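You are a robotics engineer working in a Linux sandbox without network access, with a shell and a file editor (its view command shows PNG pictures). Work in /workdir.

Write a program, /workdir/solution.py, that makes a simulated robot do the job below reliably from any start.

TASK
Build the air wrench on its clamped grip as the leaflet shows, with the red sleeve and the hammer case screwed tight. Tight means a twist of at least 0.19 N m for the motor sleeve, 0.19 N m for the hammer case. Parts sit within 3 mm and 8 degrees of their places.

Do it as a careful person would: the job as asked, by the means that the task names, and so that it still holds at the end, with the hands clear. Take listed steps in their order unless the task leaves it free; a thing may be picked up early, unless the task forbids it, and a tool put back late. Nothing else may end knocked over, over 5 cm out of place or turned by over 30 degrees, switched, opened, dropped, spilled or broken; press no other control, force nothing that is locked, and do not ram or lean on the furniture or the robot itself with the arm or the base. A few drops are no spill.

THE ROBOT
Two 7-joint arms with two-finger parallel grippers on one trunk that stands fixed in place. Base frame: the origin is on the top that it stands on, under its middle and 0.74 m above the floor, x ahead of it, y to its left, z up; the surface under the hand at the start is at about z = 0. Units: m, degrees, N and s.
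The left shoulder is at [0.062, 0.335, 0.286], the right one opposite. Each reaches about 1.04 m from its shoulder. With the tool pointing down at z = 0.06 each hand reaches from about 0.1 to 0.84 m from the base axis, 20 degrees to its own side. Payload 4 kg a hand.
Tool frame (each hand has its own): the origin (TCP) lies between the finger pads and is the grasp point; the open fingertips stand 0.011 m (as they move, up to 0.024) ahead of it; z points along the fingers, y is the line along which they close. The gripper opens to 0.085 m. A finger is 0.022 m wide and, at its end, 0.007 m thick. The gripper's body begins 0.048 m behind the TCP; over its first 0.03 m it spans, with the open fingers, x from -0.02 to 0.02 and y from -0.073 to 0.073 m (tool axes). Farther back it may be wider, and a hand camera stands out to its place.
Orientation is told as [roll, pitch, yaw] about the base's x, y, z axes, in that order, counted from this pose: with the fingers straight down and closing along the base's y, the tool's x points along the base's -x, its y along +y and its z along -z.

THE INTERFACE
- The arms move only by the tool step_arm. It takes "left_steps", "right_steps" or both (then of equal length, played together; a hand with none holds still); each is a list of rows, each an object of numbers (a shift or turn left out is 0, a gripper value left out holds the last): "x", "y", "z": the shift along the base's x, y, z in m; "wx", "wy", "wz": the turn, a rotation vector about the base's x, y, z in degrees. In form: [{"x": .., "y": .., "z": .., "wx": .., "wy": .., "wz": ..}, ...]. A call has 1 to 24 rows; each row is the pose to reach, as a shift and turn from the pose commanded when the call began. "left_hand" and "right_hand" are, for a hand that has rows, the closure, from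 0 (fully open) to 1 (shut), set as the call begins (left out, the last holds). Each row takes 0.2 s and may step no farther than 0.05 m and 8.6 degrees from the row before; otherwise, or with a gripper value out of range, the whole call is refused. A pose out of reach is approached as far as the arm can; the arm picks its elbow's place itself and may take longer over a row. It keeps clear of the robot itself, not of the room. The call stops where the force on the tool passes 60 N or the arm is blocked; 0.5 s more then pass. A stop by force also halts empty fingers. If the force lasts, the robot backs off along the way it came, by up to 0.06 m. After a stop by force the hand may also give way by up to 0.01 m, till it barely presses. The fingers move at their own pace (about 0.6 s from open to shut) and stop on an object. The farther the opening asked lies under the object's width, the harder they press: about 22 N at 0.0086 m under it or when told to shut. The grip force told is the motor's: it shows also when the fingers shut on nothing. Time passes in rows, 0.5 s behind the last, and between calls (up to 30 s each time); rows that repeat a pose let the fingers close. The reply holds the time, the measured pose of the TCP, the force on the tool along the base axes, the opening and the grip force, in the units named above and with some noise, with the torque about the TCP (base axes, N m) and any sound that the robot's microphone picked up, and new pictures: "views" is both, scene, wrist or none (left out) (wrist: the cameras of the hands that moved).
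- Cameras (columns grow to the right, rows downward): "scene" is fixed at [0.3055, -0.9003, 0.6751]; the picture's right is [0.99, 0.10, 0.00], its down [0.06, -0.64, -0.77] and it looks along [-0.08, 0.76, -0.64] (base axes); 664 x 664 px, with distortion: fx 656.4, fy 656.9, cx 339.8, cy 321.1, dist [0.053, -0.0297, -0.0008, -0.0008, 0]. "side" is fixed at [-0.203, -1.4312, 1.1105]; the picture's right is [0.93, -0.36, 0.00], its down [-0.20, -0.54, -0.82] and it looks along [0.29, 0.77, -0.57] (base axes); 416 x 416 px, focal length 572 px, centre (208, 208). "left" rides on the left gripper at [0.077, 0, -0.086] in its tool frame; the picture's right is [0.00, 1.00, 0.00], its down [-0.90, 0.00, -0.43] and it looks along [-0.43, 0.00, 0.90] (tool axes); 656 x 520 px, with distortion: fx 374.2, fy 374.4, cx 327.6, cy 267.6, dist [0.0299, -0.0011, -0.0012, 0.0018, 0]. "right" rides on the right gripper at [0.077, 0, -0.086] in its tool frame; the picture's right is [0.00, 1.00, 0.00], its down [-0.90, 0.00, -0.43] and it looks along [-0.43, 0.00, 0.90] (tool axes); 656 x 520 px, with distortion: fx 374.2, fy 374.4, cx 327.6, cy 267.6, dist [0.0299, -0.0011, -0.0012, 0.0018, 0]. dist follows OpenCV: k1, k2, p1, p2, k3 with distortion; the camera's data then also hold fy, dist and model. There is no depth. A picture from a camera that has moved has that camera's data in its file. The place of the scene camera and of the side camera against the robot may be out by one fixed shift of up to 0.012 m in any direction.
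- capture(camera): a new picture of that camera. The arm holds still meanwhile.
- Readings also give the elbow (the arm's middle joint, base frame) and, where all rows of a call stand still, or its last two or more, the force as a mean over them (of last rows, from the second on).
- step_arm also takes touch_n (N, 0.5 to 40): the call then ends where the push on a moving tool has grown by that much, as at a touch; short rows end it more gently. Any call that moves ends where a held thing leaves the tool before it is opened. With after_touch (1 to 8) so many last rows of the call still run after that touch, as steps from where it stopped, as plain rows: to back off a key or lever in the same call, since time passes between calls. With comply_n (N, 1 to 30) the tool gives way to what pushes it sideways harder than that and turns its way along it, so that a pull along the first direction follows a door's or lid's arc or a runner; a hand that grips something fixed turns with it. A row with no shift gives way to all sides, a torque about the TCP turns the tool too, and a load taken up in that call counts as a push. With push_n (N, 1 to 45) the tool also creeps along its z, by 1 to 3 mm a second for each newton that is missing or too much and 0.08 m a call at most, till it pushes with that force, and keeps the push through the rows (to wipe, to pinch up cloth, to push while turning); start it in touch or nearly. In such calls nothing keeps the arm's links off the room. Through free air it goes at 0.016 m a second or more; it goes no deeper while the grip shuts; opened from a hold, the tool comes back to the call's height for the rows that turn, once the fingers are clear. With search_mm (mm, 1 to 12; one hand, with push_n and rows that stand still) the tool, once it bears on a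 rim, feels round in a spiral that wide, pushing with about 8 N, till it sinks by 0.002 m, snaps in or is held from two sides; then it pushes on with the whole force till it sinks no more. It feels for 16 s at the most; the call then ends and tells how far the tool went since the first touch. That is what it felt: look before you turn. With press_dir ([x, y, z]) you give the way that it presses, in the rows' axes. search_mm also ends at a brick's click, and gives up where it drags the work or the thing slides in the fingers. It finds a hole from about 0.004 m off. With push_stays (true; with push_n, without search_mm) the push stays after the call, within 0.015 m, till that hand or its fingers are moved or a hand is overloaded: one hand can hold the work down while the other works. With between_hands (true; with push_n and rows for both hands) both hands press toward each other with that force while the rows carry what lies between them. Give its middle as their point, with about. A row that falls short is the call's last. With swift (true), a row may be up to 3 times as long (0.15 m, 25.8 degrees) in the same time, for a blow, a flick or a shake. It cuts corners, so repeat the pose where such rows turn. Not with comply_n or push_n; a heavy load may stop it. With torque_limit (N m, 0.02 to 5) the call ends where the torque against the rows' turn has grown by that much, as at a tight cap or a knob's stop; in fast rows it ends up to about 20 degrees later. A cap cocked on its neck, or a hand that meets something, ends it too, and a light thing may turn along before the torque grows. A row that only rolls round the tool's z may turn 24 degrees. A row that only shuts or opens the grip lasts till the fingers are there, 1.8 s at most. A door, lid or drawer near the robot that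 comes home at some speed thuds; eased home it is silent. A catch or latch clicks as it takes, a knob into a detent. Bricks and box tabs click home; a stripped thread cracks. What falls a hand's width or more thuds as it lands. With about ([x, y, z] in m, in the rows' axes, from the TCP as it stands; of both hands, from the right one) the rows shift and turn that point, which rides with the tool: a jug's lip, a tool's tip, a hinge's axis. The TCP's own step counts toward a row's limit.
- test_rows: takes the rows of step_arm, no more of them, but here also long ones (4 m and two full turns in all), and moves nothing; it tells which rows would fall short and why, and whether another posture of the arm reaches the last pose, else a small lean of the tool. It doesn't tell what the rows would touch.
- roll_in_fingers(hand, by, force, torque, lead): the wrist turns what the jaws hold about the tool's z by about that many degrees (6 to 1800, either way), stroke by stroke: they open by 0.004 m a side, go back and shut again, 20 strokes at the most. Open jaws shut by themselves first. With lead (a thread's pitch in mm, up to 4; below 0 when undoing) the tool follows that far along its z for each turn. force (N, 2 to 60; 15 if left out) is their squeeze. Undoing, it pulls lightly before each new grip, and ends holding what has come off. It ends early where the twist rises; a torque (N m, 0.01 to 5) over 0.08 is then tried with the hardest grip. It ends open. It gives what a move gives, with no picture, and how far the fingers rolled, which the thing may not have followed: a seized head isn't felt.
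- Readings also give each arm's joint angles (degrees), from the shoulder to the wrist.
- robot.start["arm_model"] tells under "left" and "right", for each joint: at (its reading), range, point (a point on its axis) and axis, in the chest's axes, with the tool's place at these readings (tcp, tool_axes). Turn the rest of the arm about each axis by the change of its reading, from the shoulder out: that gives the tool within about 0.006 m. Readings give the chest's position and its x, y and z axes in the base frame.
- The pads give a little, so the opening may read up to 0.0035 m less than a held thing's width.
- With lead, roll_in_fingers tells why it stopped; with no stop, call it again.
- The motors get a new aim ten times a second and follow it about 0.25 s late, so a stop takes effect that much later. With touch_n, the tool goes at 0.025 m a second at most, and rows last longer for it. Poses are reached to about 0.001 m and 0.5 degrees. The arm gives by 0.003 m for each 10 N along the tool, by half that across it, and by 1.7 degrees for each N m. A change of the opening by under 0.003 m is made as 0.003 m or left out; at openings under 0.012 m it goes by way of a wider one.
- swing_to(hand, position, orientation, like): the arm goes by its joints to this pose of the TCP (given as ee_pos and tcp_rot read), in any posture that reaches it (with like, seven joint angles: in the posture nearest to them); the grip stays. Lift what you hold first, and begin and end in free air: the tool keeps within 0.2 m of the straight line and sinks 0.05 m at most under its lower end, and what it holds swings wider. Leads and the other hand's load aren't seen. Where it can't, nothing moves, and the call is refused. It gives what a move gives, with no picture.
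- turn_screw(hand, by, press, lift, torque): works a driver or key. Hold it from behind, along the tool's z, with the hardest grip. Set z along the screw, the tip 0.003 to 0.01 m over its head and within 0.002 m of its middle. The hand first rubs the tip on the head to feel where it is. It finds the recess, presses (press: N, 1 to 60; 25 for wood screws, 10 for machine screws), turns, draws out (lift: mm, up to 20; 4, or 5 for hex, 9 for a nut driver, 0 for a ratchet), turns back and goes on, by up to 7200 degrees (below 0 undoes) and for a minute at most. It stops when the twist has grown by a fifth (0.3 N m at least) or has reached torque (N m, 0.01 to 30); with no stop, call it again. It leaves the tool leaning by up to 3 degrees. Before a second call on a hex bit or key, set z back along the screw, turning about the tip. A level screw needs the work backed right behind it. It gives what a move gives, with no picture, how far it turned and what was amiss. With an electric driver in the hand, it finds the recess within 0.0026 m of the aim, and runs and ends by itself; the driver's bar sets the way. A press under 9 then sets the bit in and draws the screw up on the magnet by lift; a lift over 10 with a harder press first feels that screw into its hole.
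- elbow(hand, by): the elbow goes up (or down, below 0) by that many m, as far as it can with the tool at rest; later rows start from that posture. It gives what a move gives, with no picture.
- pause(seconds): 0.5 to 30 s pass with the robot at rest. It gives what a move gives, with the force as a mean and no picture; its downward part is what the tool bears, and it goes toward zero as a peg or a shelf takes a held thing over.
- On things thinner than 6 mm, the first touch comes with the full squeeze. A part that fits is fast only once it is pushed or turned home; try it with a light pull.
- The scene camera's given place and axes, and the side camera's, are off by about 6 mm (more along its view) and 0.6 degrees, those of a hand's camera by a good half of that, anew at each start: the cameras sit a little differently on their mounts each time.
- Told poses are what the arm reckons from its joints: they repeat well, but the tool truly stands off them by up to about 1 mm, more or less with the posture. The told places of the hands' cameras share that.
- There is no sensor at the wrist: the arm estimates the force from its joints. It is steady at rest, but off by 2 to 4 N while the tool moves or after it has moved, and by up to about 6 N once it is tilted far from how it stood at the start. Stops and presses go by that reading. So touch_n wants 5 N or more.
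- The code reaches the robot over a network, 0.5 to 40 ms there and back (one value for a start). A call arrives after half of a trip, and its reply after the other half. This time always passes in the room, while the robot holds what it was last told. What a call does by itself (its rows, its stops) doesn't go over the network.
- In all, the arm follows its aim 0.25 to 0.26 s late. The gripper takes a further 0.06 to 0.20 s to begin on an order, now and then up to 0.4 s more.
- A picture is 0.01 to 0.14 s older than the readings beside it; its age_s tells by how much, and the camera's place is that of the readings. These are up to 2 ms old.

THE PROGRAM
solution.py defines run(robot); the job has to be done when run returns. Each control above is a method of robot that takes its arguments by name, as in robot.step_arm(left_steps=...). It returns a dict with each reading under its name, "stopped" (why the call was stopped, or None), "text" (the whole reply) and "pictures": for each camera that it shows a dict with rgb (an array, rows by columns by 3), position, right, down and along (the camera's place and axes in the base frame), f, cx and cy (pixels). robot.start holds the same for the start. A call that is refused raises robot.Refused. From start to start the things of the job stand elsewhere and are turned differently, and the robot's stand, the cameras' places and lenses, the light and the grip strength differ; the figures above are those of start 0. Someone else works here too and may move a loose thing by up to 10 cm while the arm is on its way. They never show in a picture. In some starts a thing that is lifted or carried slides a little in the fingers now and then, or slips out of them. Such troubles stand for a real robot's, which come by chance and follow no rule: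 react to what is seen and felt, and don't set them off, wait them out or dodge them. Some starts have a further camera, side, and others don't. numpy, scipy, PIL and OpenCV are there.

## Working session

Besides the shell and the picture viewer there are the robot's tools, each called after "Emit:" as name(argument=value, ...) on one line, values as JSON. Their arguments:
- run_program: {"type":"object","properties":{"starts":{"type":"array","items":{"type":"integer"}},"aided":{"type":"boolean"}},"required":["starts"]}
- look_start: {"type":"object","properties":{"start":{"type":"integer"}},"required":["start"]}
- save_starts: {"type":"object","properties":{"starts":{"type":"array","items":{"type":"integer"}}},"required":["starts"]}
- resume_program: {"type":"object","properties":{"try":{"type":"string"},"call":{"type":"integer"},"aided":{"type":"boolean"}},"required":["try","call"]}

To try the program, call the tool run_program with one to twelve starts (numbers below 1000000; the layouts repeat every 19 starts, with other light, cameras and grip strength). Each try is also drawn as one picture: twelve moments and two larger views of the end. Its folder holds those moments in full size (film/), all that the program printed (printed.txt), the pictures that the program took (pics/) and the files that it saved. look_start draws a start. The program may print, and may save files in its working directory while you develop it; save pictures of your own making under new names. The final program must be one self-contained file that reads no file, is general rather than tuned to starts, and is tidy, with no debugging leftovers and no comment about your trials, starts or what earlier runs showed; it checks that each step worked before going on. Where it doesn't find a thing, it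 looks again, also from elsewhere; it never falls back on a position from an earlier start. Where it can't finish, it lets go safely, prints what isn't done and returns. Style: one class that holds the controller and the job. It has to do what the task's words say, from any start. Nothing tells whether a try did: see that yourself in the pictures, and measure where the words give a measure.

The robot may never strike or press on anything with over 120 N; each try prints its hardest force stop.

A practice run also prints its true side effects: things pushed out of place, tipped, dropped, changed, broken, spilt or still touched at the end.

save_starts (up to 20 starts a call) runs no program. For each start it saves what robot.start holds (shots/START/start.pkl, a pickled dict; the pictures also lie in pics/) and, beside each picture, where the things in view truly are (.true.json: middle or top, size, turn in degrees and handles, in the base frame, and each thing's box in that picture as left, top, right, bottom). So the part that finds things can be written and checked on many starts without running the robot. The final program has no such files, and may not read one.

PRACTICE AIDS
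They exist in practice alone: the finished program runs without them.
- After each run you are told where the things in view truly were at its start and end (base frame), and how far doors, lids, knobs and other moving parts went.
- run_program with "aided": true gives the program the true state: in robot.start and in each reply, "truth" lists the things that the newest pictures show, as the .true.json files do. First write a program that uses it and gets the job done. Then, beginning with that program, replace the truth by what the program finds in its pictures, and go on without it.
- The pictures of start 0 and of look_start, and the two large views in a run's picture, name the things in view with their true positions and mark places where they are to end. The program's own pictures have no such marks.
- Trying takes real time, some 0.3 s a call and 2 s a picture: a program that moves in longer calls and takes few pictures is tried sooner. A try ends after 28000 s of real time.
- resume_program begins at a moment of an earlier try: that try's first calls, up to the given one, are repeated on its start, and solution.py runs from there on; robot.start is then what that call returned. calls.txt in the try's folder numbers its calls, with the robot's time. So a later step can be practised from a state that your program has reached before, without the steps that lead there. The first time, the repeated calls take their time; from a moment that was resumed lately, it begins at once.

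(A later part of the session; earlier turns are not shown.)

Emit:
run_program(starts=[1000,1017,1028,1033,1007,1101,1102,1103,1104,1105,1106,1107], aided=true)

```text
start 1000: the program ran to its end; ended at 1723 s after 905 calls; force stops 0; side effects: none; picture: runs/019_start1000/film.png
truly, at the start (base frame, m): sealed bearing middle [0.153, 0.332, 0.005], turned 93.0 degrees; sealed bearing middle [0.163, 0.509, 0.005], turned -51.0 degrees; bronze end plate middle [0.109, 0.225, 0.006], turned 57.0 degrees; vane rotor middle [0.334, -0.013, 0.041], turned -171.0 degrees; motor cylinder middle [0.22, 0.425, 0.02], turned 84.0 degrees; vane middle [0.34, 0.466, 0.023], turned 9.0 degrees; vane middle [0.346, 0.431, 0.023], turned 9.0 degrees; vane middle [0.351, 0.397, 0.023], turned 9.0 degrees; vane middle [0.357, 0.362, 0.023], turned 9.0 degrees; vane middle [0.362, 0.327, 0.023], turned 9.0 degrees; vane middle [0.368, 0.293, 0.023], turned 9.0 degrees; alloy end plate middle [0.164, 0.09, 0.006], turned 69.0 degrees; hammer cage middle [0.256, -0.051, 0.022], turned 1.0 degrees; cam bush middle [0.374, 0.225, 0.006], turned -99.0 degrees; hammer pin middle [0.439, 0.125, 0.015], turned 6.0 degrees; hammer pin middle [0.426, 0.196, 0.015], turned 1.0 degrees
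truly, at the end (base frame, m): sealed bearing middle [0.253, 0.125, 0.105], turned 99.0 degrees; bronze end plate middle [0.252, 0.125, 0.048], turned 99.0 degrees; vane rotor middle [0.252, 0.125, 0.082], turned -142.0 degrees; motor cylinder middle [0.253, 0.125, 0.074], turned -80.0 degrees; alloy end plate middle [0.253, 0.125, 0.1], turned 99.0 degrees; hammer cage middle [0.253, 0.125, 0.132], turned 99.0 degrees; cam bush middle [0.253, 0.125, 0.13], turned -107.0 degrees; cam spring middle [0.253, 0.124, 0.145], turned 123.0 degrees; drive anvil middle [0.253, 0.125, 0.169], turned -82.0 degrees; motor sleeve middle [0.252, 0.125, 0.075], turned 69.0 degrees; hammer case middle [0.252, 0.125, 0.149], turned -37.0 degrees; green cell middle [0.377, -0.517, 0.025], turned -81.0 degrees; green cell middle [0.371, -0.476, 0.025], turned -81.0 degrees; green cell middle [0.364, -0.434, 0.025], turned -81.0 degrees; green cell middle [0.431, -0.509, 0.025], turned -81.0 degrees; green cell middle [0.424, -0.467, 0.025], turned -81.0 degrees
Trying again: the bearing is not in the fingers
Trying again: the bronze plate is not in the fingers
Trying again: the cylinder is not in the fingers
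Trying again: the vane is not in the fingers
Trying again: the bearing is not in the fingers
Trying again: the sleeve has moved
Trying again: the cage is not in the fingers
Trying again: the pin is not in the fingers
Trying again: the pin can't be reached
Trying again: the pin is not in the fingers
Trying again: the pin is not where it was
Trying again: the spring is not in the fingers
Trying again: the anvil is not in the fingers

start 1017: the program ran to its end; ended at 1418 s after 743 calls; force stops 0; side effects: none; picture: runs/019_start1017/film.png
truly, at the start (base frame, m): sealed bearing middle [0.313, -0.037, 0.005], turned -123.0 degrees; sealed bearing middle [0.083, 0.169, 0.005], turned 150.0 degrees; bronze end plate middle [0.454, 0.403, 0.006], turned 141.0 degrees; vane rotor middle [0.294, -0.23, 0.041], turned -88.0 degrees; motor cylinder middle [0.435, 0.258, 0.02], turned 50.0 degrees; vane middle [0.34, 0.366, 0.023], turned 9.0 degrees; vane middle [0.346, 0.331, 0.023], turned 9.0 degrees; vane middle [0.351, 0.297, 0.023], turned 9.0 degrees; vane middle [0.357, 0.262, 0.023], turned 9.0 degrees; vane middle [0.362, 0.227, 0.023], turned 9.0 degrees; vane middle [0.368, 0.193, 0.023], turned 9.0 degrees; alloy end plate middle [0.172, 0.295, 0.006], turned -80.0 degrees; hammer cage middle [0.361, -0.257, 0.022], turned 88.0 degrees; cam bush middle [0.158, -0.092, 0.006], turned 130.0 degrees; hammer pin middle [0.295, -0.35, 0.015], turned 4.0 degrees; hammer pin middle [0.319, -0.125, 0.015], turned 128.0 degrees
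truly, at the end (base frame, m): sealed bearing middle [0.252, 0.025, 0.043], turned -123.0 degrees; sealed bearing middle [0.253, 0.025, 0.105], turned -131.0 degrees; bronze end plate middle [0.252, 0.025, 0.048], turned 99.0 degrees; vane rotor middle [0.253, 0.025, 0.082], turned -86.0 degrees; motor cylinder middle [0.252, 0.025, 0.074], turned -80.0 degrees; vane middle [0.238, 0.024, 0.074], turned -174.0 degrees; vane middle [0.26, 0.014, 0.074], turned -57.0 degrees; vane middle [0.246, 0.013, 0.074], turned -116.0 degrees; vane middle [0.244, 0.037, 0.074], turned 125.0 degrees; vane middle [0.258, 0.037, 0.074], turned 65.0 degrees; vane middle [0.266, 0.026, 0.074], turned 6.0 degrees; alloy end plate middle [0.253, 0.025, 0.1], turned -81.0 degrees; hammer cage middle [0.253, 0.025, 0.132], turned 99.0 degrees; cam bush middle [0.253, 0.025, 0.13], turned 149.0 degrees; hammer pin middle [0.251, 0.04, 0.139], turned 38.0 degrees; hammer pin middle [0.255, 0.01, 0.139], turned 136.0 degrees
Trying again: the rotor is not in the fingers
Trying again: the vane is not in the fingers
Trying again: the vane is not in the fingers
Trying again: the alloy plate is not in the fingers
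Trying again: the pin is not in the fingers

start 1028: the program ran to its end; ended at 1908 s after 891 calls; force stops 0; side effects: none; picture: runs/019_start1028/film.png
truly, at the start (base frame, m): sealed bearing middle [0.311, 0.18, 0.005], turned -35.0 degrees; sealed bearing middle [0.024, 0.177, 0.005], turned 124.0 degrees; bronze end plate middle [0.431, 0.019, 0.006], turned 3.0 degrees; vane rotor middle [0.431, 0.128, 0.041], turned 20.0 degrees; motor cylinder middle [0.204, 0.284, 0.02], turned -114.0 degrees; vane middle [0.34, 0.366, 0.023], turned 9.0 degrees; vane middle [0.346, 0.331, 0.023], turned 9.0 degrees; vane middle [0.351, 0.297, 0.023], turned 9.0 degrees; vane middle [0.357, 0.262, 0.023], turned 9.0 degrees; vane middle [0.362, 0.227, 0.023], turned 9.0 degrees; vane middle [0.368, 0.193, 0.023], turned 9.0 degrees; alloy end plate middle [0.251, -0.156, 0.006], turned -23.0 degrees; hammer cage middle [0.312, -0.064, 0.022], turned 128.0 degrees; cam bush middle [0.299, 0.122, 0.006], turned 48.0 degrees; hammer pin middle [0.338, -0.199, 0.015], turned 107.0 degrees; hammer pin middle [0.376, -0.159, 0.015], turned 46.0 degrees
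truly, at the end (base frame, m): sealed bearing middle [0.252, 0.026, 0.043], turned 3.0 degrees; bronze end plate middle [0.253, 0.026, 0.048], turned 99.0 degrees; vane rotor middle [0.252, 0.026, 0.082], turned -19.0 degrees; motor cylinder middle [0.253, 0.025, 0.074], turned -81.0 degrees; vane middle [0.24, 0.023, 0.074], turned -169.0 degrees; vane middle [0.244, 0.036, 0.074], turned -50.0 degrees; vane middle [0.257, 0.038, 0.074], turned -109.0 degrees; vane middle [0.248, 0.012, 0.074], turned -109.0 degrees; vane middle [0.266, 0.028, 0.074], turned 11.0 degrees; vane middle [0.261, 0.015, 0.074], turned 131.0 degrees; alloy end plate middle [0.253, 0.025, 0.1], turned -81.0 degrees; hammer cage middle [0.253, 0.026, 0.132], turned 99.0 degrees; cam bush middle [0.253, 0.025, 0.13], turned 51.0 degrees; hammer pin middle [0.251, 0.041, 0.139], turned -97.0 degrees; hammer pin middle [0.255, 0.011, 0.139], turned 64.0 degrees; cam spring middle [0.253, 0.025, 0.145], turned -81.0 degrees
Trying again: the rotor is not in the fingers
Trying again: the cylinder is not in the fingers
Trying again: the vane is not in the fingers
Trying again: the vane is not in the fingers
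Trying again: the vane is not in the fingers
Trying again: the vane is not in the fingers
Trying again: the bearing is not in the fingers
Trying again: the sleeve is not in the fingers
Trying again: the thread doesn't take the sleeve
Trying again: the cage is not in the fingers
Trying again: the pin is not in the fingers
Trying again: the bush is not in the fingers
Trying again: the case is not in the fingers

start 1033: the program ran to its end; ended at 1785 s after 904 calls; force stops 0; side effects: none; picture: runs/019_start1033/film.png
truly, at the start (base frame, m): sealed bearing middle [0.363, -0.035, 0.005], turned 141.0 degrees; sealed bearing middle [0.363, 0.106, 0.005], turned -178.0 degrees; bronze end plate middle [0.237, 0.293, 0.006], turned 11.0 degrees; vane rotor middle [0.438, 0.096, 0.041], turned -136.0 degrees; motor cylinder middle [0.135, 0.149, 0.02], turned -95.0 degrees; vane middle [0.34, 0.366, 0.023], turned 9.0 degrees; vane middle [0.346, 0.331, 0.023], turned 9.0 degrees; vane middle [0.351, 0.297, 0.023], turned 9.0 degrees; vane middle [0.357, 0.262, 0.023], turned 9.0 degrees; vane middle [0.362, 0.227, 0.023], turned 9.0 degrees; vane middle [0.368, 0.193, 0.023], turned 9.0 degrees; alloy end plate middle [0.057, 0.223, 0.006], turned 81.0 degrees; hammer cage middle [0.263, 0.212, 0.022], turned -143.0 degrees; cam bush middle [0.381, -0.35, 0.006], turned 74.0 degrees; hammer pin middle [0.207, 0.022, 0.015], turned 14.0 degrees; hammer pin middle [0.182, -0.047, 0.015], turned -171.0 degrees
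truly, at the end (base frame, m): sealed bearing middle [0.252, 0.025, 0.043], turned 129.0 degrees; sealed bearing middle [0.252, 0.025, 0.105], turned -169.0 degrees; bronze end plate middle [0.253, 0.025, 0.048], turned 99.0 degrees; vane rotor middle [0.252, 0.025, 0.082], turned -146.0 degrees; motor cylinder middle [0.252, 0.025, 0.074], turned -81.0 degrees; alloy end plate middle [0.252, 0.025, 0.1], turned -81.0 degrees; hammer cage middle [0.252, 0.025, 0.132], turned -82.0 degrees; cam bush middle [0.252, 0.025, 0.13], turned 139.0 degrees; cam spring middle [0.252, 0.025, 0.145], turned -59.0 degrees; drive anvil middle [0.252, 0.025, 0.169], turned -81.0 degrees; motor sleeve middle [0.252, 0.025, 0.075], turned 28.0 degrees; hammer case middle [0.252, 0.025, 0.149], turned -103.0 degrees; green cell middle [0.358, -0.493, 0.025], turned -81.0 degrees; green cell middle [0.364, -0.534, 0.025], turned -81.0 degrees; green cell middle [0.351, -0.451, 0.025], turned -81.0 degrees; green cell middle [0.371, -0.576, 0.025], turned -81.0 degrees
Trying again: the pin is not in the fingers
Trying again: the vane is not in the fingers
Trying again: the vane is not in the fingers
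Trying again: the vane is not in the fingers
Trying again: the vane is not between the fingers
Trying again: the vane can't be reached
Trying again: the vane can't be reached
Trying again: the pin is not in the fingers
Trying again: the spring is not in the fingers
Trying again: the anvil is not in the fingers
Trying again: the case is not in the fingers

start 1007: the program ran to its end; ended at 1549 s after 841 calls; force stops 0; side effects: none; picture: runs/019_start1007/film.png
truly, at the start (base frame, m): sealed bearing middle [0.203, -0.113, 0.005], turned 110.0 degrees; sealed bearing middle [0.382, -0.182, 0.005], turned -67.0 degrees; bronze end plate middle [0.497, 0.121, 0.006], turned -7.0 degrees; vane rotor middle [0.408, -0.006, 0.041], turned -143.0 degrees; motor cylinder middle [0.24, 0.125, 0.02], turned 80.0 degrees; vane middle [0.39, 0.216, 0.023], turned 9.0 degrees; vane middle [0.396, 0.181, 0.023], turned 9.0 degrees; vane middle [0.401, 0.147, 0.023], turned 9.0 degrees; vane middle [0.407, 0.112, 0.023], turned 9.0 degrees; vane middle [0.412, 0.077, 0.023], turned 9.0 degrees; vane middle [0.418, 0.043, 0.023], turned 9.0 degrees; alloy end plate middle [0.285, 0.262, 0.006], turned -58.0 degrees; hammer cage middle [0.188, -0.281, 0.022], turned 112.0 degrees; cam bush middle [0.342, -0.23, 0.006], turned -24.0 degrees; hammer pin middle [0.422, -0.165, 0.015], turned -155.0 degrees; hammer pin middle [0.218, -0.381, 0.015], turned 102.0 degrees
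truly, at the end (base frame, m): sealed bearing middle [0.302, -0.125, 0.043], turned 99.0 degrees; sealed bearing middle [0.303, -0.125, 0.105], turned -57.0 degrees; bronze end plate middle [0.302, -0.125, 0.048], turned -81.0 degrees; vane rotor middle [0.302, -0.125, 0.082], turned -142.0 degrees; motor cylinder middle [0.303, -0.125, 0.074], turned 99.0 degrees; vane middle [0.294, -0.114, 0.074], turned -51.0 degrees; vane middle [0.289, -0.127, 0.074], turned 8.0 degrees; vane middle [0.298, -0.137, 0.074], turned -111.0 degrees; vane middle [0.311, -0.137, 0.074], turned 126.0 degrees; vane middle [0.315, -0.123, 0.074], turned 8.0 degrees; vane middle [0.308, -0.112, 0.074], turned 67.0 degrees; alloy end plate middle [0.303, -0.125, 0.1], turned -81.0 degrees; hammer cage middle [0.303, -0.125, 0.132], turned 99.0 degrees; cam bush middle [0.303, -0.125, 0.13], turned 81.0 degrees; hammer pin middle [0.3, -0.11, 0.139], turned -118.0 degrees; hammer pin middle [0.306, -0.14, 0.139], turned -118.0 degrees
Trying again: the cylinder is not in the fingers
Trying again: the vane is not in the fingers
Trying again: the vane is not in the fingers
Trying again: the vane sits awry in the fingers
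Trying again: the vane is not in the fingers
Trying again: the alloy plate is not in the fingers
Trying again: the pin is not in the fingers
Trying again: the bush is not in the fingers
Trying again: the anvil has moved
Trying again: the anvil sits awry in the fingers
Trying again: the anvil sits awry in the fingers
Trying again: the case is not in the fingers

start 1101: the program ran to its end; ended at 1798 s after 930 calls; force stops 0; side effects: none; picture: runs/019_start1101/film.png
truly, at the start (base frame, m): sealed bearing middle [0.078, -0.009, 0.005], turned -109.0 degrees; sealed bearing middle [0.39, -0.245, 0.005], turned -3.0 degrees; bronze end plate middle [0.459, -0.039, 0.006], turned 68.0 degrees; vane rotor middle [0.291, -0.53, 0.041], turned -87.0 degrees; motor cylinder middle [0.297, 0.058, 0.02], turned 30.0 degrees; vane middle [0.39, 0.216, 0.023], turned 9.0 degrees; vane middle [0.396, 0.181, 0.023], turned 9.0 degrees; vane middle [0.401, 0.147, 0.023], turned 9.0 degrees; vane middle [0.407, 0.112, 0.023], turned 9.0 degrees; vane middle [0.412, 0.077, 0.023], turned 9.0 degrees; vane middle [0.418, 0.043, 0.023], turned 9.0 degrees; alloy end plate middle [0.208, 0.211, 0.006], turned 178.0 degrees; hammer cage middle [0.139, 0.039, 0.022], turned -167.0 degrees; cam bush middle [0.635, -0.291, 0.006], turned 178.0 degrees; hammer pin middle [0.373, -0.384, 0.015], turned 176.0 degrees; hammer pin middle [0.268, -0.444, 0.015], turned 90.0 degrees
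truly, at the end (base frame, m): sealed bearing middle [0.302, -0.125, 0.105], turned -100.0 degrees; sealed bearing middle [0.302, -0.124, 0.043], turned -44.0 degrees; bronze end plate middle [0.302, -0.124, 0.048], turned 98.0 degrees; vane rotor middle [0.302, -0.124, 0.082], turned -20.0 degrees; motor cylinder middle [0.302, -0.125, 0.074], turned 100.0 degrees; vane middle [0.316, -0.122, 0.074], turned 9.0 degrees; vane middle [0.307, -0.111, 0.074], turned -110.0 degrees; vane middle [0.293, -0.114, 0.074], turned -51.0 degrees; vane middle [0.287, -0.127, 0.074], turned 9.0 degrees; vane middle [0.311, -0.135, 0.074], turned -52.0 degrees; alloy end plate middle [0.302, -0.124, 0.1], turned -82.0 degrees; hammer cage middle [0.302, -0.124, 0.132], turned 102.0 degrees; cam bush middle [0.302, -0.124, 0.13], turned -46.0 degrees; hammer pin middle [0.305, -0.139, 0.139], turned 171.0 degrees; cam spring middle [0.302, -0.125, 0.145], turned -178.0 degrees; drive anvil middle [0.302, -0.124, 0.169], turned -99.0 degrees
Trying again: the cylinder is not in the fingers
Trying again: the vane is not in the fingers
Trying again: the vane is not in the fingers
Trying again: the vane is not in the fingers
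Trying again: the vane is not in the fingers
Trying again: the alloy plate is not in the fingers
Trying again: the sleeve is not in the fingers
Trying again: the pin is not in the fingers
Trying again: the pin is not in the fingers
Trying again: the bush is not in the fingers
Trying again: the bush is not where it was
Trying again: the spring is not in the fingers
Trying again: the case is not in the fingers

start 1102: the program ran to its end; ended at 2437 s after 997 calls; force stops 0; side effects: none; picture: runs/019_start1102/film.png
truly, at the start (base frame, m): sealed bearing middle [0.203, -0.114, 0.005], turned 110.0 degrees; sealed bearing middle [0.382, -0.182, 0.005], turned -67.0 degrees; bronze end plate middle [0.497, 0.121, 0.006], turned -7.0 degrees; vane rotor middle [0.408, -0.006, 0.041], turned -143.0 degrees; motor cylinder middle [0.24, 0.125, 0.02], turned 80.0 degrees; vane middle [0.39, 0.216, 0.023], turned 9.0 degrees; vane middle [0.396, 0.181, 0.023], turned 9.0 degrees; vane middle [0.401, 0.147, 0.023], turned 9.0 degrees; vane middle [0.407, 0.112, 0.023], turned 9.0 degrees; vane middle [0.412, 0.077, 0.023], turned 9.0 degrees; vane middle [0.418, 0.043, 0.023], turned 9.0 degrees; alloy end plate middle [0.285, 0.262, 0.006], turned -58.0 degrees; hammer cage middle [0.188, -0.281, 0.022], turned 112.0 degrees; cam bush middle [0.342, -0.23, 0.006], turned -24.0 degrees; hammer pin middle [0.422, -0.166, 0.015], turned -155.0 degrees; hammer pin middle [0.218, -0.381, 0.015], turned 102.0 degrees
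truly, at the end (base frame, m): sealed bearing middle [0.303, -0.124, 0.043], turned 99.0 degrees; sealed bearing middle [0.302, -0.124, 0.105], turned -57.0 degrees; bronze end plate middle [0.302, -0.125, 0.048], turned -81.0 degrees; vane rotor middle [0.302, -0.124, 0.082], turned -82.0 degrees; motor cylinder middle [0.302, -0.124, 0.074], turned 98.0 degrees; vane middle [0.297, -0.138, 0.074], turned -109.0 degrees; vane middle [0.288, -0.126, 0.074], turned 9.0 degrees; vane middle [0.294, -0.113, 0.074], turned 133.0 degrees; vane middle [0.308, -0.111, 0.074], turned 70.0 degrees; vane middle [0.316, -0.122, 0.074], turned 9.0 degrees; vane middle [0.312, -0.136, 0.074], turned 127.0 degrees; alloy end plate middle [0.302, -0.124, 0.1], turned -82.0 degrees; hammer cage middle [0.302, -0.124, 0.132], turned 99.0 degrees; cam bush middle [0.302, -0.125, 0.13], turned -24.0 degrees; hammer pin middle [0.305, -0.14, 0.139], turned -80.0 degrees; hammer pin middle [0.3, -0.109, 0.139], turned -117.0 degrees
Trying again: the bearing is not in the fingers
Trying again: the rotor is not in the fingers
Trying again: the rotor is not where it was
Trying again: the vane is not in the fingers
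Trying again: the vane is not in the fingers
Trying again: the vane is not where it was
Trying again: the vane is not between the fingers
Trying again: the vane is not between the fingers
Trying again: the vane is not between the fingers
Trying again: the vane is not between the fingers
Trying again: the vane is not between the fingers
Trying again: the vane is not where it was
Trying again: the vane is not where it was
Trying again: the vane is not between the fingers
Trying again: the vane has moved
Trying again: the vane is not between the fingers
Trying again: the vane is not where it was
Trying again: the sleeve is not in the fingers
Trying again: the pin is not in the fingers
Trying again: the anvil is not in the fingers
Trying again: the anvil has moved

start 1103: the program ran to its end; ended at 1795 s after 899 calls; force stops 0; side effects: none; picture: runs/019_start1103/film.png
truly, at the start (base frame, m): sealed bearing middle [0.459, 0.147, 0.005], turned -13.0 degrees; sealed bearing middle [0.51, 0.296, 0.005], turned -111.0 degrees; bronze end plate middle [0.207, 0.066, 0.006], turned 155.0 degrees; vane rotor middle [0.359, -0.027, 0.041], turned -53.0 degrees; motor cylinder middle [0.187, 0.183, 0.02], turned 48.0 degrees; vane middle [0.39, 0.216, 0.023], turned 9.0 degrees; vane middle [0.396, 0.181, 0.023], turned 9.0 degrees; vane middle [0.401, 0.147, 0.023], turned 9.0 degrees; vane middle [0.407, 0.112, 0.023], turned 9.0 degrees; vane middle [0.412, 0.077, 0.023], turned 9.0 degrees; vane middle [0.418, 0.043, 0.023], turned 9.0 degrees; alloy end plate middle [0.242, -0.215, 0.006], turned 165.0 degrees; hammer cage middle [0.406, -0.191, 0.022], turned -167.0 degrees; cam bush middle [0.163, -0.03, 0.006], turned 139.0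 degrees; hammer pin middle [0.381, -0.451, 0.015], turned -50.0 degrees; hammer pin middle [0.648, -0.424, 0.015], turned -129.0 degrees
truly, at the end (base frame, m): sealed bearing middle [0.302, -0.125, 0.105], turned -114.0 degrees; sealed bearing middle [0.302, -0.124, 0.043], turned 166.0 degrees; bronze end plate middle [0.302, -0.124, 0.048], turned 98.0 degrees; vane rotor middle [0.302, -0.125, 0.082], turned -80.0 degrees; motor cylinder middle [0.303, -0.125, 0.074], turned 98.0 degrees; alloy end plate middle [0.302, -0.124, 0.1], turned 99.0 degrees; hammer cage middle [0.302, -0.125, 0.132], turned -81.0 degrees; drive anvil middle [0.302, -0.125, 0.169], turned -79.0 degrees; motor sleeve middle [0.302, -0.125, 0.075], turned -32.0 degrees; hammer case middle [0.302, -0.125, 0.149], turned -58.0 degrees; green cell middle [0.401, -0.601, 0.025], turned -81.0 degrees; green cell middle [0.408, -0.643, 0.025], turned -81.0 degrees; green cell middle [0.454, -0.593, 0.025], turned -81.0 degrees; green cell middle [0.461, -0.634, 0.025], turned -81.0 degrees; green cell middle [0.414, -0.684, 0.025], turned -81.0 degrees; green cell middle [0.468, -0.676, 0.025], turned -81.0 degrees
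Trying again: the right arm was held up
Trying again: the cylinder is not in the fingers
Trying again: the vane is not in the fingers
Trying again: the vane is not in the fingers
Trying again: the vane is not in the fingers
Trying again: the vane is not between the fingers
Trying again: the vane is not in the fingers
Trying again: the vane is not between the fingers
Trying again: the cage is not in the fingers
Trying again: the pin is not in the fingers
Trying again: the bush is not in the fingers
Trying again: the spring is not in the fingers
Trying again: the anvil sits awry in the fingers
Trying again: the case is not in the fingers
Trying again: the case is not between the fingers

start 1104: the program ran to its end; ended at 2965 s after 931 calls; force stops 0; side effects: none; picture: runs/019_start1104/film.png
truly, at the start (base frame, m): sealed bearing middle [0.311, 0.18, 0.005], turned -35.0 degrees; sealed bearing middle [0.024, 0.177, 0.005], turned 124.0 degrees; bronze end plate middle [0.431, 0.019, 0.006], turned 3.0 degrees; vane rotor middle [0.431, 0.128, 0.041], turned 20.0 degrees; motor cylinder middle [0.204, 0.284, 0.02], turned -114.0 degrees; vane middle [0.34, 0.366, 0.023], turned 9.0 degrees; vane middle [0.346, 0.331, 0.023], turned 9.0 degrees; vane middle [0.351, 0.297, 0.023], turned 9.0 degrees; vane middle [0.357, 0.262, 0.023], turned 9.0 degrees; vane middle [0.362, 0.227, 0.023], turned 9.0 degrees; vane middle [0.368, 0.193, 0.023], turned 9.0 degrees; alloy end plate middle [0.251, -0.156, 0.006], turned -23.0 degrees; hammer cage middle [0.312, -0.064, 0.022], turned 128.0 degrees; cam bush middle [0.299, 0.123, 0.006], turned 48.0 degrees; hammer pin middle [0.338, -0.199, 0.015], turned 107.0 degrees; hammer pin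 middle [0.376, -0.159, 0.015], turned 46.0 degrees
truly, at the end (base frame, m): sealed bearing middle [0.252, 0.025, 0.043], turned -2.0 degrees; sealed bearing middle [0.024, 0.177, 0.005], turned 124.0 degrees; bronze end plate middle [0.252, 0.026, 0.048], turned 99.0 degrees; vane rotor middle [0.252, 0.026, 0.082], turned 37.0 degrees; motor cylinder middle [0.252, 0.025, 0.074], turned -81.0 degrees; vane middle [0.244, 0.036, 0.074], turned -53.0 degrees; vane middle [0.266, 0.028, 0.074], turned 9.0 degrees; vane middle [0.239, 0.024, 0.074], turned 7.0 degrees; vane middle [0.257, 0.039, 0.074], turned 65.0 degrees; vane middle [0.49, 0.139, 0.002], turned -159.0 degrees; alloy end plate middle [0.251, -0.156, 0.006], turned -23.0 degrees; hammer cage middle [0.24, 0.2, 0.022], turned 140.0 degrees; cam bush middle [0.321, -0.08, 0.006], turned 28.0 degrees; hammer pin middle [0.338, -0.199, 0.015], turned 107.0 degrees; hammer pin middle [0.376, -0.159, 0.015], turned 46.0 degrees; cam spring middle [0.38, -0.36, 0.009], turned 152.0 degrees
Trying again: the bearing is not in the fingers
Trying again: the rotor is not in the fingers
Trying again: the rotor has moved
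Trying again: the cylinder is not in the fingers
Trying again: the vane is not in the fingers
Trying again: the vane is not in the fingers
Trying again: the vane is not in the fingers
Trying again: the vane is not in the fingers
Trying again: the vane is not in the fingers
Trying again: the vane is not between the fingers
Trying again: the vane is not in the fingers
Trying again: the vane is not where it was
Trying again: the vane is not in the fingers
Trying again: the vane is not in the fingers
Trying again: the vane can't be reached
Trying again: the cage is not in the fingers
Trying again: the vane can't be reached
Trying again: the vane can't be reached
Trying again: the vane can't be reached
Trying again: the vane can't be reached
Trying again: the vane can't be reached
Trying again: the vane is not where it was
Trying again: the vane can't be reached
Trying again: the vane can't be reached
Trying again: the vane can't be reached
Trying again: the vane can't be reached
Trying again: the vane can't be reached
Trying again: the vane can't be reached
Trying again: the vane can't be reached
Trying again: the vane can't be reached
Trying again: the vane can't be reached
Trying again: the vane can't be reached
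Trying again: the vane can't be reached
Trying again: the vane can't be reached
Trying again: the vane can't be reached
Trying again: the vane can't be reached
Gave up: the vane can't be reached. Not built in: vane, alloy plate, bearing, sleeve, cage, pin, pin, bush, spring, anvil, case.

start 1105: the program ran to its end; ended at 1903 s after 961 calls; force stops 0; side effects: none; picture: runs/019_start1105/film.png
truly, at the start (base frame, m): sealed bearing middle [0.274, 0.325, 0.005], turned 93.0 degrees; sealed bearing middle [0.273, 0.165, 0.005], turned -88.0 degrees; bronze end plate middle [0.3, -0.04, 0.006], turned 91.0 degrees; vane rotor middle [0.376, -0.084, 0.041], turned 150.0 degrees; motor cylinder middle [0.439, 0.279, 0.02], turned -21.0 degrees; vane middle [0.34, 0.366, 0.023], turned 9.0 degrees; vane middle [0.346, 0.331, 0.023], turned 9.0 degrees; vane middle [0.351, 0.297, 0.023], turned 9.0 degrees; vane middle [0.357, 0.262, 0.023], turned 9.0 degrees; vane middle [0.362, 0.227, 0.023], turned 9.0 degrees; vane middle [0.368, 0.193, 0.023], turned 9.0 degrees; alloy end plate middle [0.481, 0.373, 0.006], turned -170.0 degrees; hammer cage middle [0.136, -0.026, 0.022], turned -28.0 degrees; cam bush middle [0.437, 0.2, 0.006], turned -138.0 degrees; hammer pin middle [0.505, -0.279, 0.015], turned 40.0 degrees; hammer pin middle [0.326, -0.33, 0.015], turned -9.0 degrees
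truly, at the end (base frame, m): sealed bearing middle [0.253, 0.025, 0.105], turned 112.0 degrees; sealed bearing middle [0.253, 0.025, 0.043], turned -59.0 degrees; bronze end plate middle [0.252, 0.025, 0.048], turned 99.0 degrees; vane rotor middle [0.253, 0.025, 0.082], turned 160.0 degrees; motor cylinder middle [0.253, 0.025, 0.074], turned -81.0 degrees; vane middle [0.245, 0.035, 0.074], turned -49.0 degrees; vane middle [0.261, 0.015, 0.074], turned -50.0 degrees; vane middle [0.266, 0.028, 0.074], turned 10.0 degrees; vane middle [0.257, 0.037, 0.074], turned 68.0 degrees; vane middle [0.248, 0.013, 0.074], turned 70.0 degrees; vane middle [0.238, 0.023, 0.074], turned 9.0 degrees; alloy end plate middle [0.253, 0.025, 0.1], turned 99.0 degrees; hammer cage middle [0.253, 0.025, 0.132], turned -81.0 degrees; cam bush middle [0.253, 0.025, 0.13], turned -144.0 degrees; hammer pin middle [0.255, 0.01, 0.139], turned 92.0 degrees; hammer pin middle [0.251, 0.041, 0.139], turned 174.0 degrees
Trying again: the vane is not in the fingers
Trying again: the vane is not in the fingers
Trying again: the right arm was held up
Trying again: the right arm was held up
Trying again: the vane is not in the fingers
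Trying again: the vane is not in the fingers
Trying again: the vane is not between the fingers
Trying again: the vane is not between the fingers
Trying again: the vane is not between the fingers
Trying again: the vane is not in the fingers
Trying again: the sleeve is not in the fingers
Trying again: the cage is not in the fingers
Trying again: the pin is not in the fingers
Trying again: the bush is not in the fingers
Trying again: the anvil is not in the fingers
Trying again: the case is not in the fingers

start 1106: the program ran to its end; ended at 2142 s after 624 calls; force stops 0; side effects: none; picture: runs/019_start1106/film.png
truly, at the start (base frame, m): sealed bearing middle [0.263, 0.014, 0.005], turned -15.0 degrees; sealed bearing middle [0.341, 0.02, 0.005], turned 128.0 degrees; bronze end plate middle [0.415, 0.009, 0.006], turned -142.0 degrees; vane rotor middle [0.254, -0.473, 0.041], turned 76.0 degrees; motor cylinder middle [0.258, 0.088, 0.02], turned 30.0 degrees; vane middle [0.34, 0.266, 0.023], turned 9.0 degrees; vane middle [0.346, 0.231, 0.023], turned 9.0 degrees; vane middle [0.351, 0.197, 0.023], turned 9.0 degrees; vane middle [0.357, 0.162, 0.023], turned 9.0 degrees; vane middle [0.362, 0.127, 0.023], turned 9.0 degrees; vane middle [0.368, 0.093, 0.023], turned 9.0 degrees; alloy end plate middle [0.001, 0.13, 0.006], turned 103.0 degrees; hammer cage middle [0.098, -0.052, 0.022], turned -15.0 degrees; cam bush middle [0.341, -0.334, 0.006], turned -78.0 degrees; hammer pin middle [0.295, -0.134, 0.015], turned -109.0 degrees; hammer pin middle [0.455, -0.054, 0.015], turned 123.0 degrees
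truly, at the end (base frame, m): sealed bearing middle [0.26, 0.1, 0.005], turned -75.0 degrees; sealed bearing middle [0.253, -0.075, 0.043], turned 121.0 degrees; bronze end plate middle [0.253, -0.075, 0.048], turned 99.0 degrees; vane rotor middle [0.253, -0.076, 0.082], turned 162.0 degrees; motor cylinder middle [0.252, -0.075, 0.074], turned 99.0 degrees; vane middle [0.273, -0.039, 0.01], turned -79.0 degrees; vane middle [0.248, -0.089, 0.074], turned -106.0 degrees; vane middle [0.266, -0.073, 0.074], turned 10.0 degrees; vane middle [0.237, -0.079, 0.074], turned 12.0 degrees; vane middle [0.243, -0.064, 0.074], turned 130.0 degrees; vane middle [0.257, -0.062, 0.074], turned -111.0 degrees; alloy end plate middle [0.001, 0.13, 0.006], turned 103.0 degrees; hammer cage middle [0.098, -0.052, 0.022], turned -15.0 degrees; cam bush middle [0.341, -0.334, 0.006], turned -78.0 degrees; hammer pin middle [0.44, 0.04, 0.015], turned -89.0 degrees; hammer pin middle [0.455, -0.054, 0.015], turned 123.0 degrees
Trying again: the bearing is not in the fingers
Trying again: the cylinder is not in the fingers
Trying again: the vane is not in the fingers
Trying again: the vane is not in the fingers
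Trying again: the vane can't be reached
Trying again: the vane can't be reached
Trying again: the vane can't be reached
Trying again: the vane can't be reached
Trying again: the vane can't be reached
Trying again: the vane can't be reached
Trying again: the vane is not where it was
Trying again: the vane is not where it was
Trying again: the vane can't be reached
Trying again: the vane can't be reached
Trying again: the vane can't be reached
Trying again: the vane can't be reached
Trying again: the vane can't be reached
Trying again: the vane can't be reached
Trying again: the vane is not where it was
Trying again: the vane can't be reached
Trying again: the vane can't be reached
Trying again: the vane can't be reached
Trying again: the vane can't be reached
Trying again: the vane can't be reached
Gave up: the vane can't be reached. Not built in: vane, alloy plate, bearing, sleeve, cage, pin, pin, bush, spring, anvil, case.

start 1107: the program ran to its end; ended at 1757 s after 891 calls; force stops 0; side effects: none; picture: runs/019_start1107/film.png
truly, at the start (base frame, m): sealed bearing middle [0.044, 0.231, 0.005], turned 110.0 degrees; sealed bearing middle [0.224, -0.127, 0.005], turned -127.0 degrees; bronze end plate middle [0.415, 0.305, 0.006], turned 43.0 degrees; vane rotor middle [0.361, -0.071, 0.041], turned -12.0 degrees; motor cylinder middle [0.094, 0.156, 0.02], turned 142.0 degrees; vane middle [0.29, 0.316, 0.023], turned 9.0 degrees; vane middle [0.296, 0.281, 0.023], turned 9.0 degrees; vane middle [0.301, 0.247, 0.023], turned 9.0 degrees; vane middle [0.307, 0.212, 0.023], turned 9.0 degrees; vane middle [0.312, 0.177, 0.023], turned 9.0 degrees; vane middle [0.318, 0.143, 0.023], turned 9.0 degrees; alloy end plate middle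 [0.153, 0.04, 0.006], turned 74.0 degrees; hammer cage middle [0.21, 0.22, 0.022], turned -110.0 degrees; cam bush middle [0.182, -0.209, 0.006], turned 113.0 degrees; hammer pin middle [0.217, 0.029, 0.015], turned -61.0 degrees; hammer pin middle [0.431, -0.159, 0.015], turned -70.0 degrees
truly, at the end (base frame, m): sealed bearing middle [0.202, -0.024, 0.105], turned -174.0 degrees; sealed bearing middle [0.202, -0.024, 0.043], turned -138.0 degrees; bronze end plate middle [0.203, -0.024, 0.048], turned -81.0 degrees; vane rotor middle [0.202, -0.024, 0.082], turned -82.0 degrees; motor cylinder middle [0.202, -0.024, 0.074], turned -80.0 degrees; alloy end plate middle [0.202, -0.024, 0.1], turned 99.0 degrees; hammer cage middle [0.203, -0.024, 0.132], turned -81.0 degrees; cam bush middle [0.202, -0.024, 0.13], turned 90.0 degrees; cam spring middle [0.202, -0.024, 0.145], turned -69.0 degrees; drive anvil middle [0.203, -0.025, 0.169], turned -79.0 degrees; motor sleeve middle [0.202, -0.025, 0.075], turned -128.0 degrees; hammer case middle [0.202, -0.025, 0.149], turned 50.0 degrees; green cell middle [0.308, -0.543, 0.025], turned -81.0 degrees; green cell middle [0.301, -0.501, 0.025], turned -81.0 degrees; green cell middle [0.361, -0.534, 0.025], turned -81.0 degrees; green cell middle [0.354, -0.493, 0.025], turned -81.0 degrees
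Trying again: the bronze plate is not in the fingers
Trying again: the rotor is not in the fingers
Trying again: the cylinder is not in the fingers
Trying again: the vane is not in the fingers
Trying again: the alloy plate is not in the fingers
Trying again: the bearing is not in the fingers
Trying again: the sleeve is not in the fingers
Trying again: the pin is not in the fingers
Trying again: the pin is not in the fingers
Trying again: the anvil is not in the fingers
Trying again: the anvil has moved
```

```bash
cd /workdir; grep -n "STOP\|UNCLEAR\|REFUSED" runs/019_start*/log.txt | cut -c1-260
```

```text
runs/019_start1000/log.txt:594:1267 REFUSED [25.6 35.4 -3.3 115.9 -56.8 47.1 139.0] [22.8 46.2 0.0 107.8 -56.5 61.5 -28.4]
runs/019_start1000/log.txt:694:1450 STOP left stopped in row 4 (left hand): the held thing left the tool; the commanded pose is now the  [-0.4 0.4 -68.8] [295.9 -97.6 139.8] 
runs/019_start1007/log.txt:313:589 REFUSED [72.8 28.0 -4.6 106.7 53.4 45.1 -107.8] [31.1 47.4 0.0 87.1 -39.5 87.8 -33.8]
runs/019_start1017/log.txt:568:1216 REFUSED [0.5 36.6 0.4 125.2 -38.6 61.2 -31.5] [37.9 41.7 0.0 72.4 -30.3 106.1 143.0]
runs/019_start1033/log.txt:275:524 REFUSED [-14.9 23.6 3.6 128.6 -59.2 50.2 -37.0] [27.1 49.7 0.0 94.8 -55.5 64.9 141.3]
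runs/019_start1033/log.txt:375:798 REFUSED [-12.0 22.6 -1.4 134.1 -80.5 23.4 122.3] [40.5 28.9 0.0 109.1 20.4 46.6 -115.2]
runs/019_start1033/log.txt:562:1281 REFUSED [27.2 46.1 -0.8 92.7 -14.8 73.5 -18.3] [-7.9 23.1 0.0 130.5 -101.0 45.1 147.8]
runs/019_start1101/log.txt:675:1441 REFUSED [49.7 47.9 -1.7 89.9 -18.6 83.6 -19.5] [52.3 16.7 0.0 129.8 -100.1 26.1 129.9]
runs/019_start1101/log.txt:702:1506 REFUSED [12.1 3.5 1.9 121.1 -108.4 -51.6 69.2] [27.7 32.7 0.0 81.5 -12.3 104.1 -17.5]
runs/019_start1101/log.txt:703:1506 REFUSED [12.1 3.5 1.9 121.1 -108.4 -51.6 69.2] [19.9 18.1 0.9 101.3 -60.3 26.3 25.8]
runs/019_start1101/log.txt:705:1509 REFUSED [15.9 10.8 1.3 111.1 -85.2 -12.8 48.5] [19.9 18.1 0.9 101.3 -60.3 26.3 25.8]
runs/019_start1102/log.txt:149:309 REFUSED [76.2 40.7 -1.9 94.4 16.2 87.8 14.9] [43.6 15.2 0.0 126.5 104.6 17.1 -122.3]
runs/019_start1102/log.txt:151:313 REFUSED [59.7 27.9 -1.0 110.3 60.0 52.4 -53.4] [43.6 15.2 0.0 126.5 104.6 17.1 -122.3]
runs/019_start1102/log.txt:585:1609 REFUSED [36.7 25.6 -7.6 128.5 84.6 -38.3 -34.3] [44.3 44.7 0.0 68.1 -21.6 101.1 -31.9]
runs/019_start1102/log.txt:586:1609 REFUSED [36.7 25.6 -7.6 128.5 84.6 -38.3 -34.3] [40.5 35.1 -3.8 98.3 31.5 31.4 -33.1]
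runs/019_start1103/log.txt:83:167 STOP right stopped in row 3 (right hand): the held thing left the tool; the commanded pose is now the [-0.2 -0.1 -0.1] [359.2 -26.2 162.3] 
runs/019_start1103/log.txt:143:304 STOP right stopped in row 3 (right hand): the held thing left the tool; the commanded pose is now the [-0.1 -0.4 0.9] [186.1 183.3 127.7] 
runs/019_start1103/log.txt:201:436 STOP right stopped in row 6 (right hand): the held thing left the tool; the commanded pose is now the [0.2 0.3 -0.3] [414.7 76.2 85.2] 
runs/019_start1103/log.txt:242:519 STOP left stopped in row 6 (left hand): the held thing left the tool; the commanded pose is now the  [0.5 0.0 -2.5] [392.7 180.7 83.0] 
runs/019_start1104/log.txt:292:560 STOP left stopped in row 6 (left hand): the held thing left the tool; the commanded pose is now the  [0.3 -0.1 -0.9] [351.3 331.5 84.6] 
runs/019_start1104/log.txt:329:630 STOP left stopped in row 3 (left hand): the held thing left the tool; the commanded pose is now the  [0.9 0.2 -18.2] [384.7 160.1 31.3] 
runs/019_start1104/log.txt:435:885 STOP left stopped (left hand): the held thing left the tool; the commanded pose is now the measured  [145.6 -153.1 -27.9] [426.8 34.6 106.5] 
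runs/019_start1104/log.txt:455:938 STOP right stopped (right hand): the held thing left the tool; the commanded pose is now the measured [169.1 -150.5 8.9] [430.7 37.0 112.7] 
runs/019_start1104/log.txt:512:1069 STOP right stopped in row 4 (right hand): the held thing left the tool; the commanded pose is now the [-0.3 -0.6 -39.4] [313.0 -63.8 131.7] 
runs/019_start1105/log.txt:182:361 STOP right  [1.8 6.4 14.6] [363.0 270.6 100.1] rce: [1.1, -0.1, 7.9]
runs/019_start1105/log.txt:192:363 STOP right  [-1.5 -6.2 -14.0] [361.5 264.4 126.1]  176.6]
runs/019_start1105/log.txt:365:752 REFUSED [8.7 3.8 4.9 109.0 -133.3 -41.8 107.2] [40.1 41.0 0.0 90.9 -44.0 72.9 -47.1]
runs/019_start1105/log.txt:366:752 REFUSED [8.7 3.8 4.9 109.0 -133.3 -41.8 107.2] [24.4 22.4 2.5 99.9 -88.6 15.5 30.1]
runs/019_start1105/log.txt:368:755 REFUSED [16.1 13.2 2.9 104.3 -110.6 -13.8 68.4] [24.4 22.4 2.5 99.9 -88.6 15.5 30.1]
runs/019_start1105/log.txt:445:925 REFUSED [-23.5 17.8 6.2 122.9 -56.2 53.1 -52.4] [38.1 50.8 0.0 91.8 -49.1 70.4 143.2]
runs/019_start1105/log.txt:748:1619 REFUSED [84.9 26.4 2.5 131.1 -63.5 -31.1 26.3] [30.4 35.6 0.0 84.8 -30.3 100.5 -34.5]
runs/019_start1105/log.txt:749:1619 REFUSED [84.9 26.4 2.5 131.1 -63.5 -31.1 26.3] [57.6 31.0 1.2 107.9 -46.9 34.7 -4.1]
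runs/019_start1105/log.txt:812:1757 REFUSED [-7.7 30.8 15.3 129.9 -117.0 37.5 148.3] [-8.0 34.8 0.0 128.8 -52.1 58.8 -17.0]
runs/019_start1106/log.txt:257:476 STOP left stopped (left hand): the held thing left the tool; the commanded pose is now the measured  [40.5 40.2 -18.2] [286.8 -52.6 213.4] 
runs/019_start1107/log.txt:505:1066   UNCLEAR right [548.2 -422.1 161.3] [560.0 -420.0 126.1] 0.06
runs/019_start1107/log.txt:620:1391 REFUSED [14.3 29.5 -0.1 124.7 -32.7 54.8 -24.0] [40.4 54.5 0.0 90.7 -68.4 61.6 139.5]
runs/019_start1107/log.txt:716:1556 REFUSED [50.8 35.4 -1.0 126.3 17.2 64.1 -0.5] [29.8 26.9 0.0 100.4 -35.5 90.3 142.8]
```

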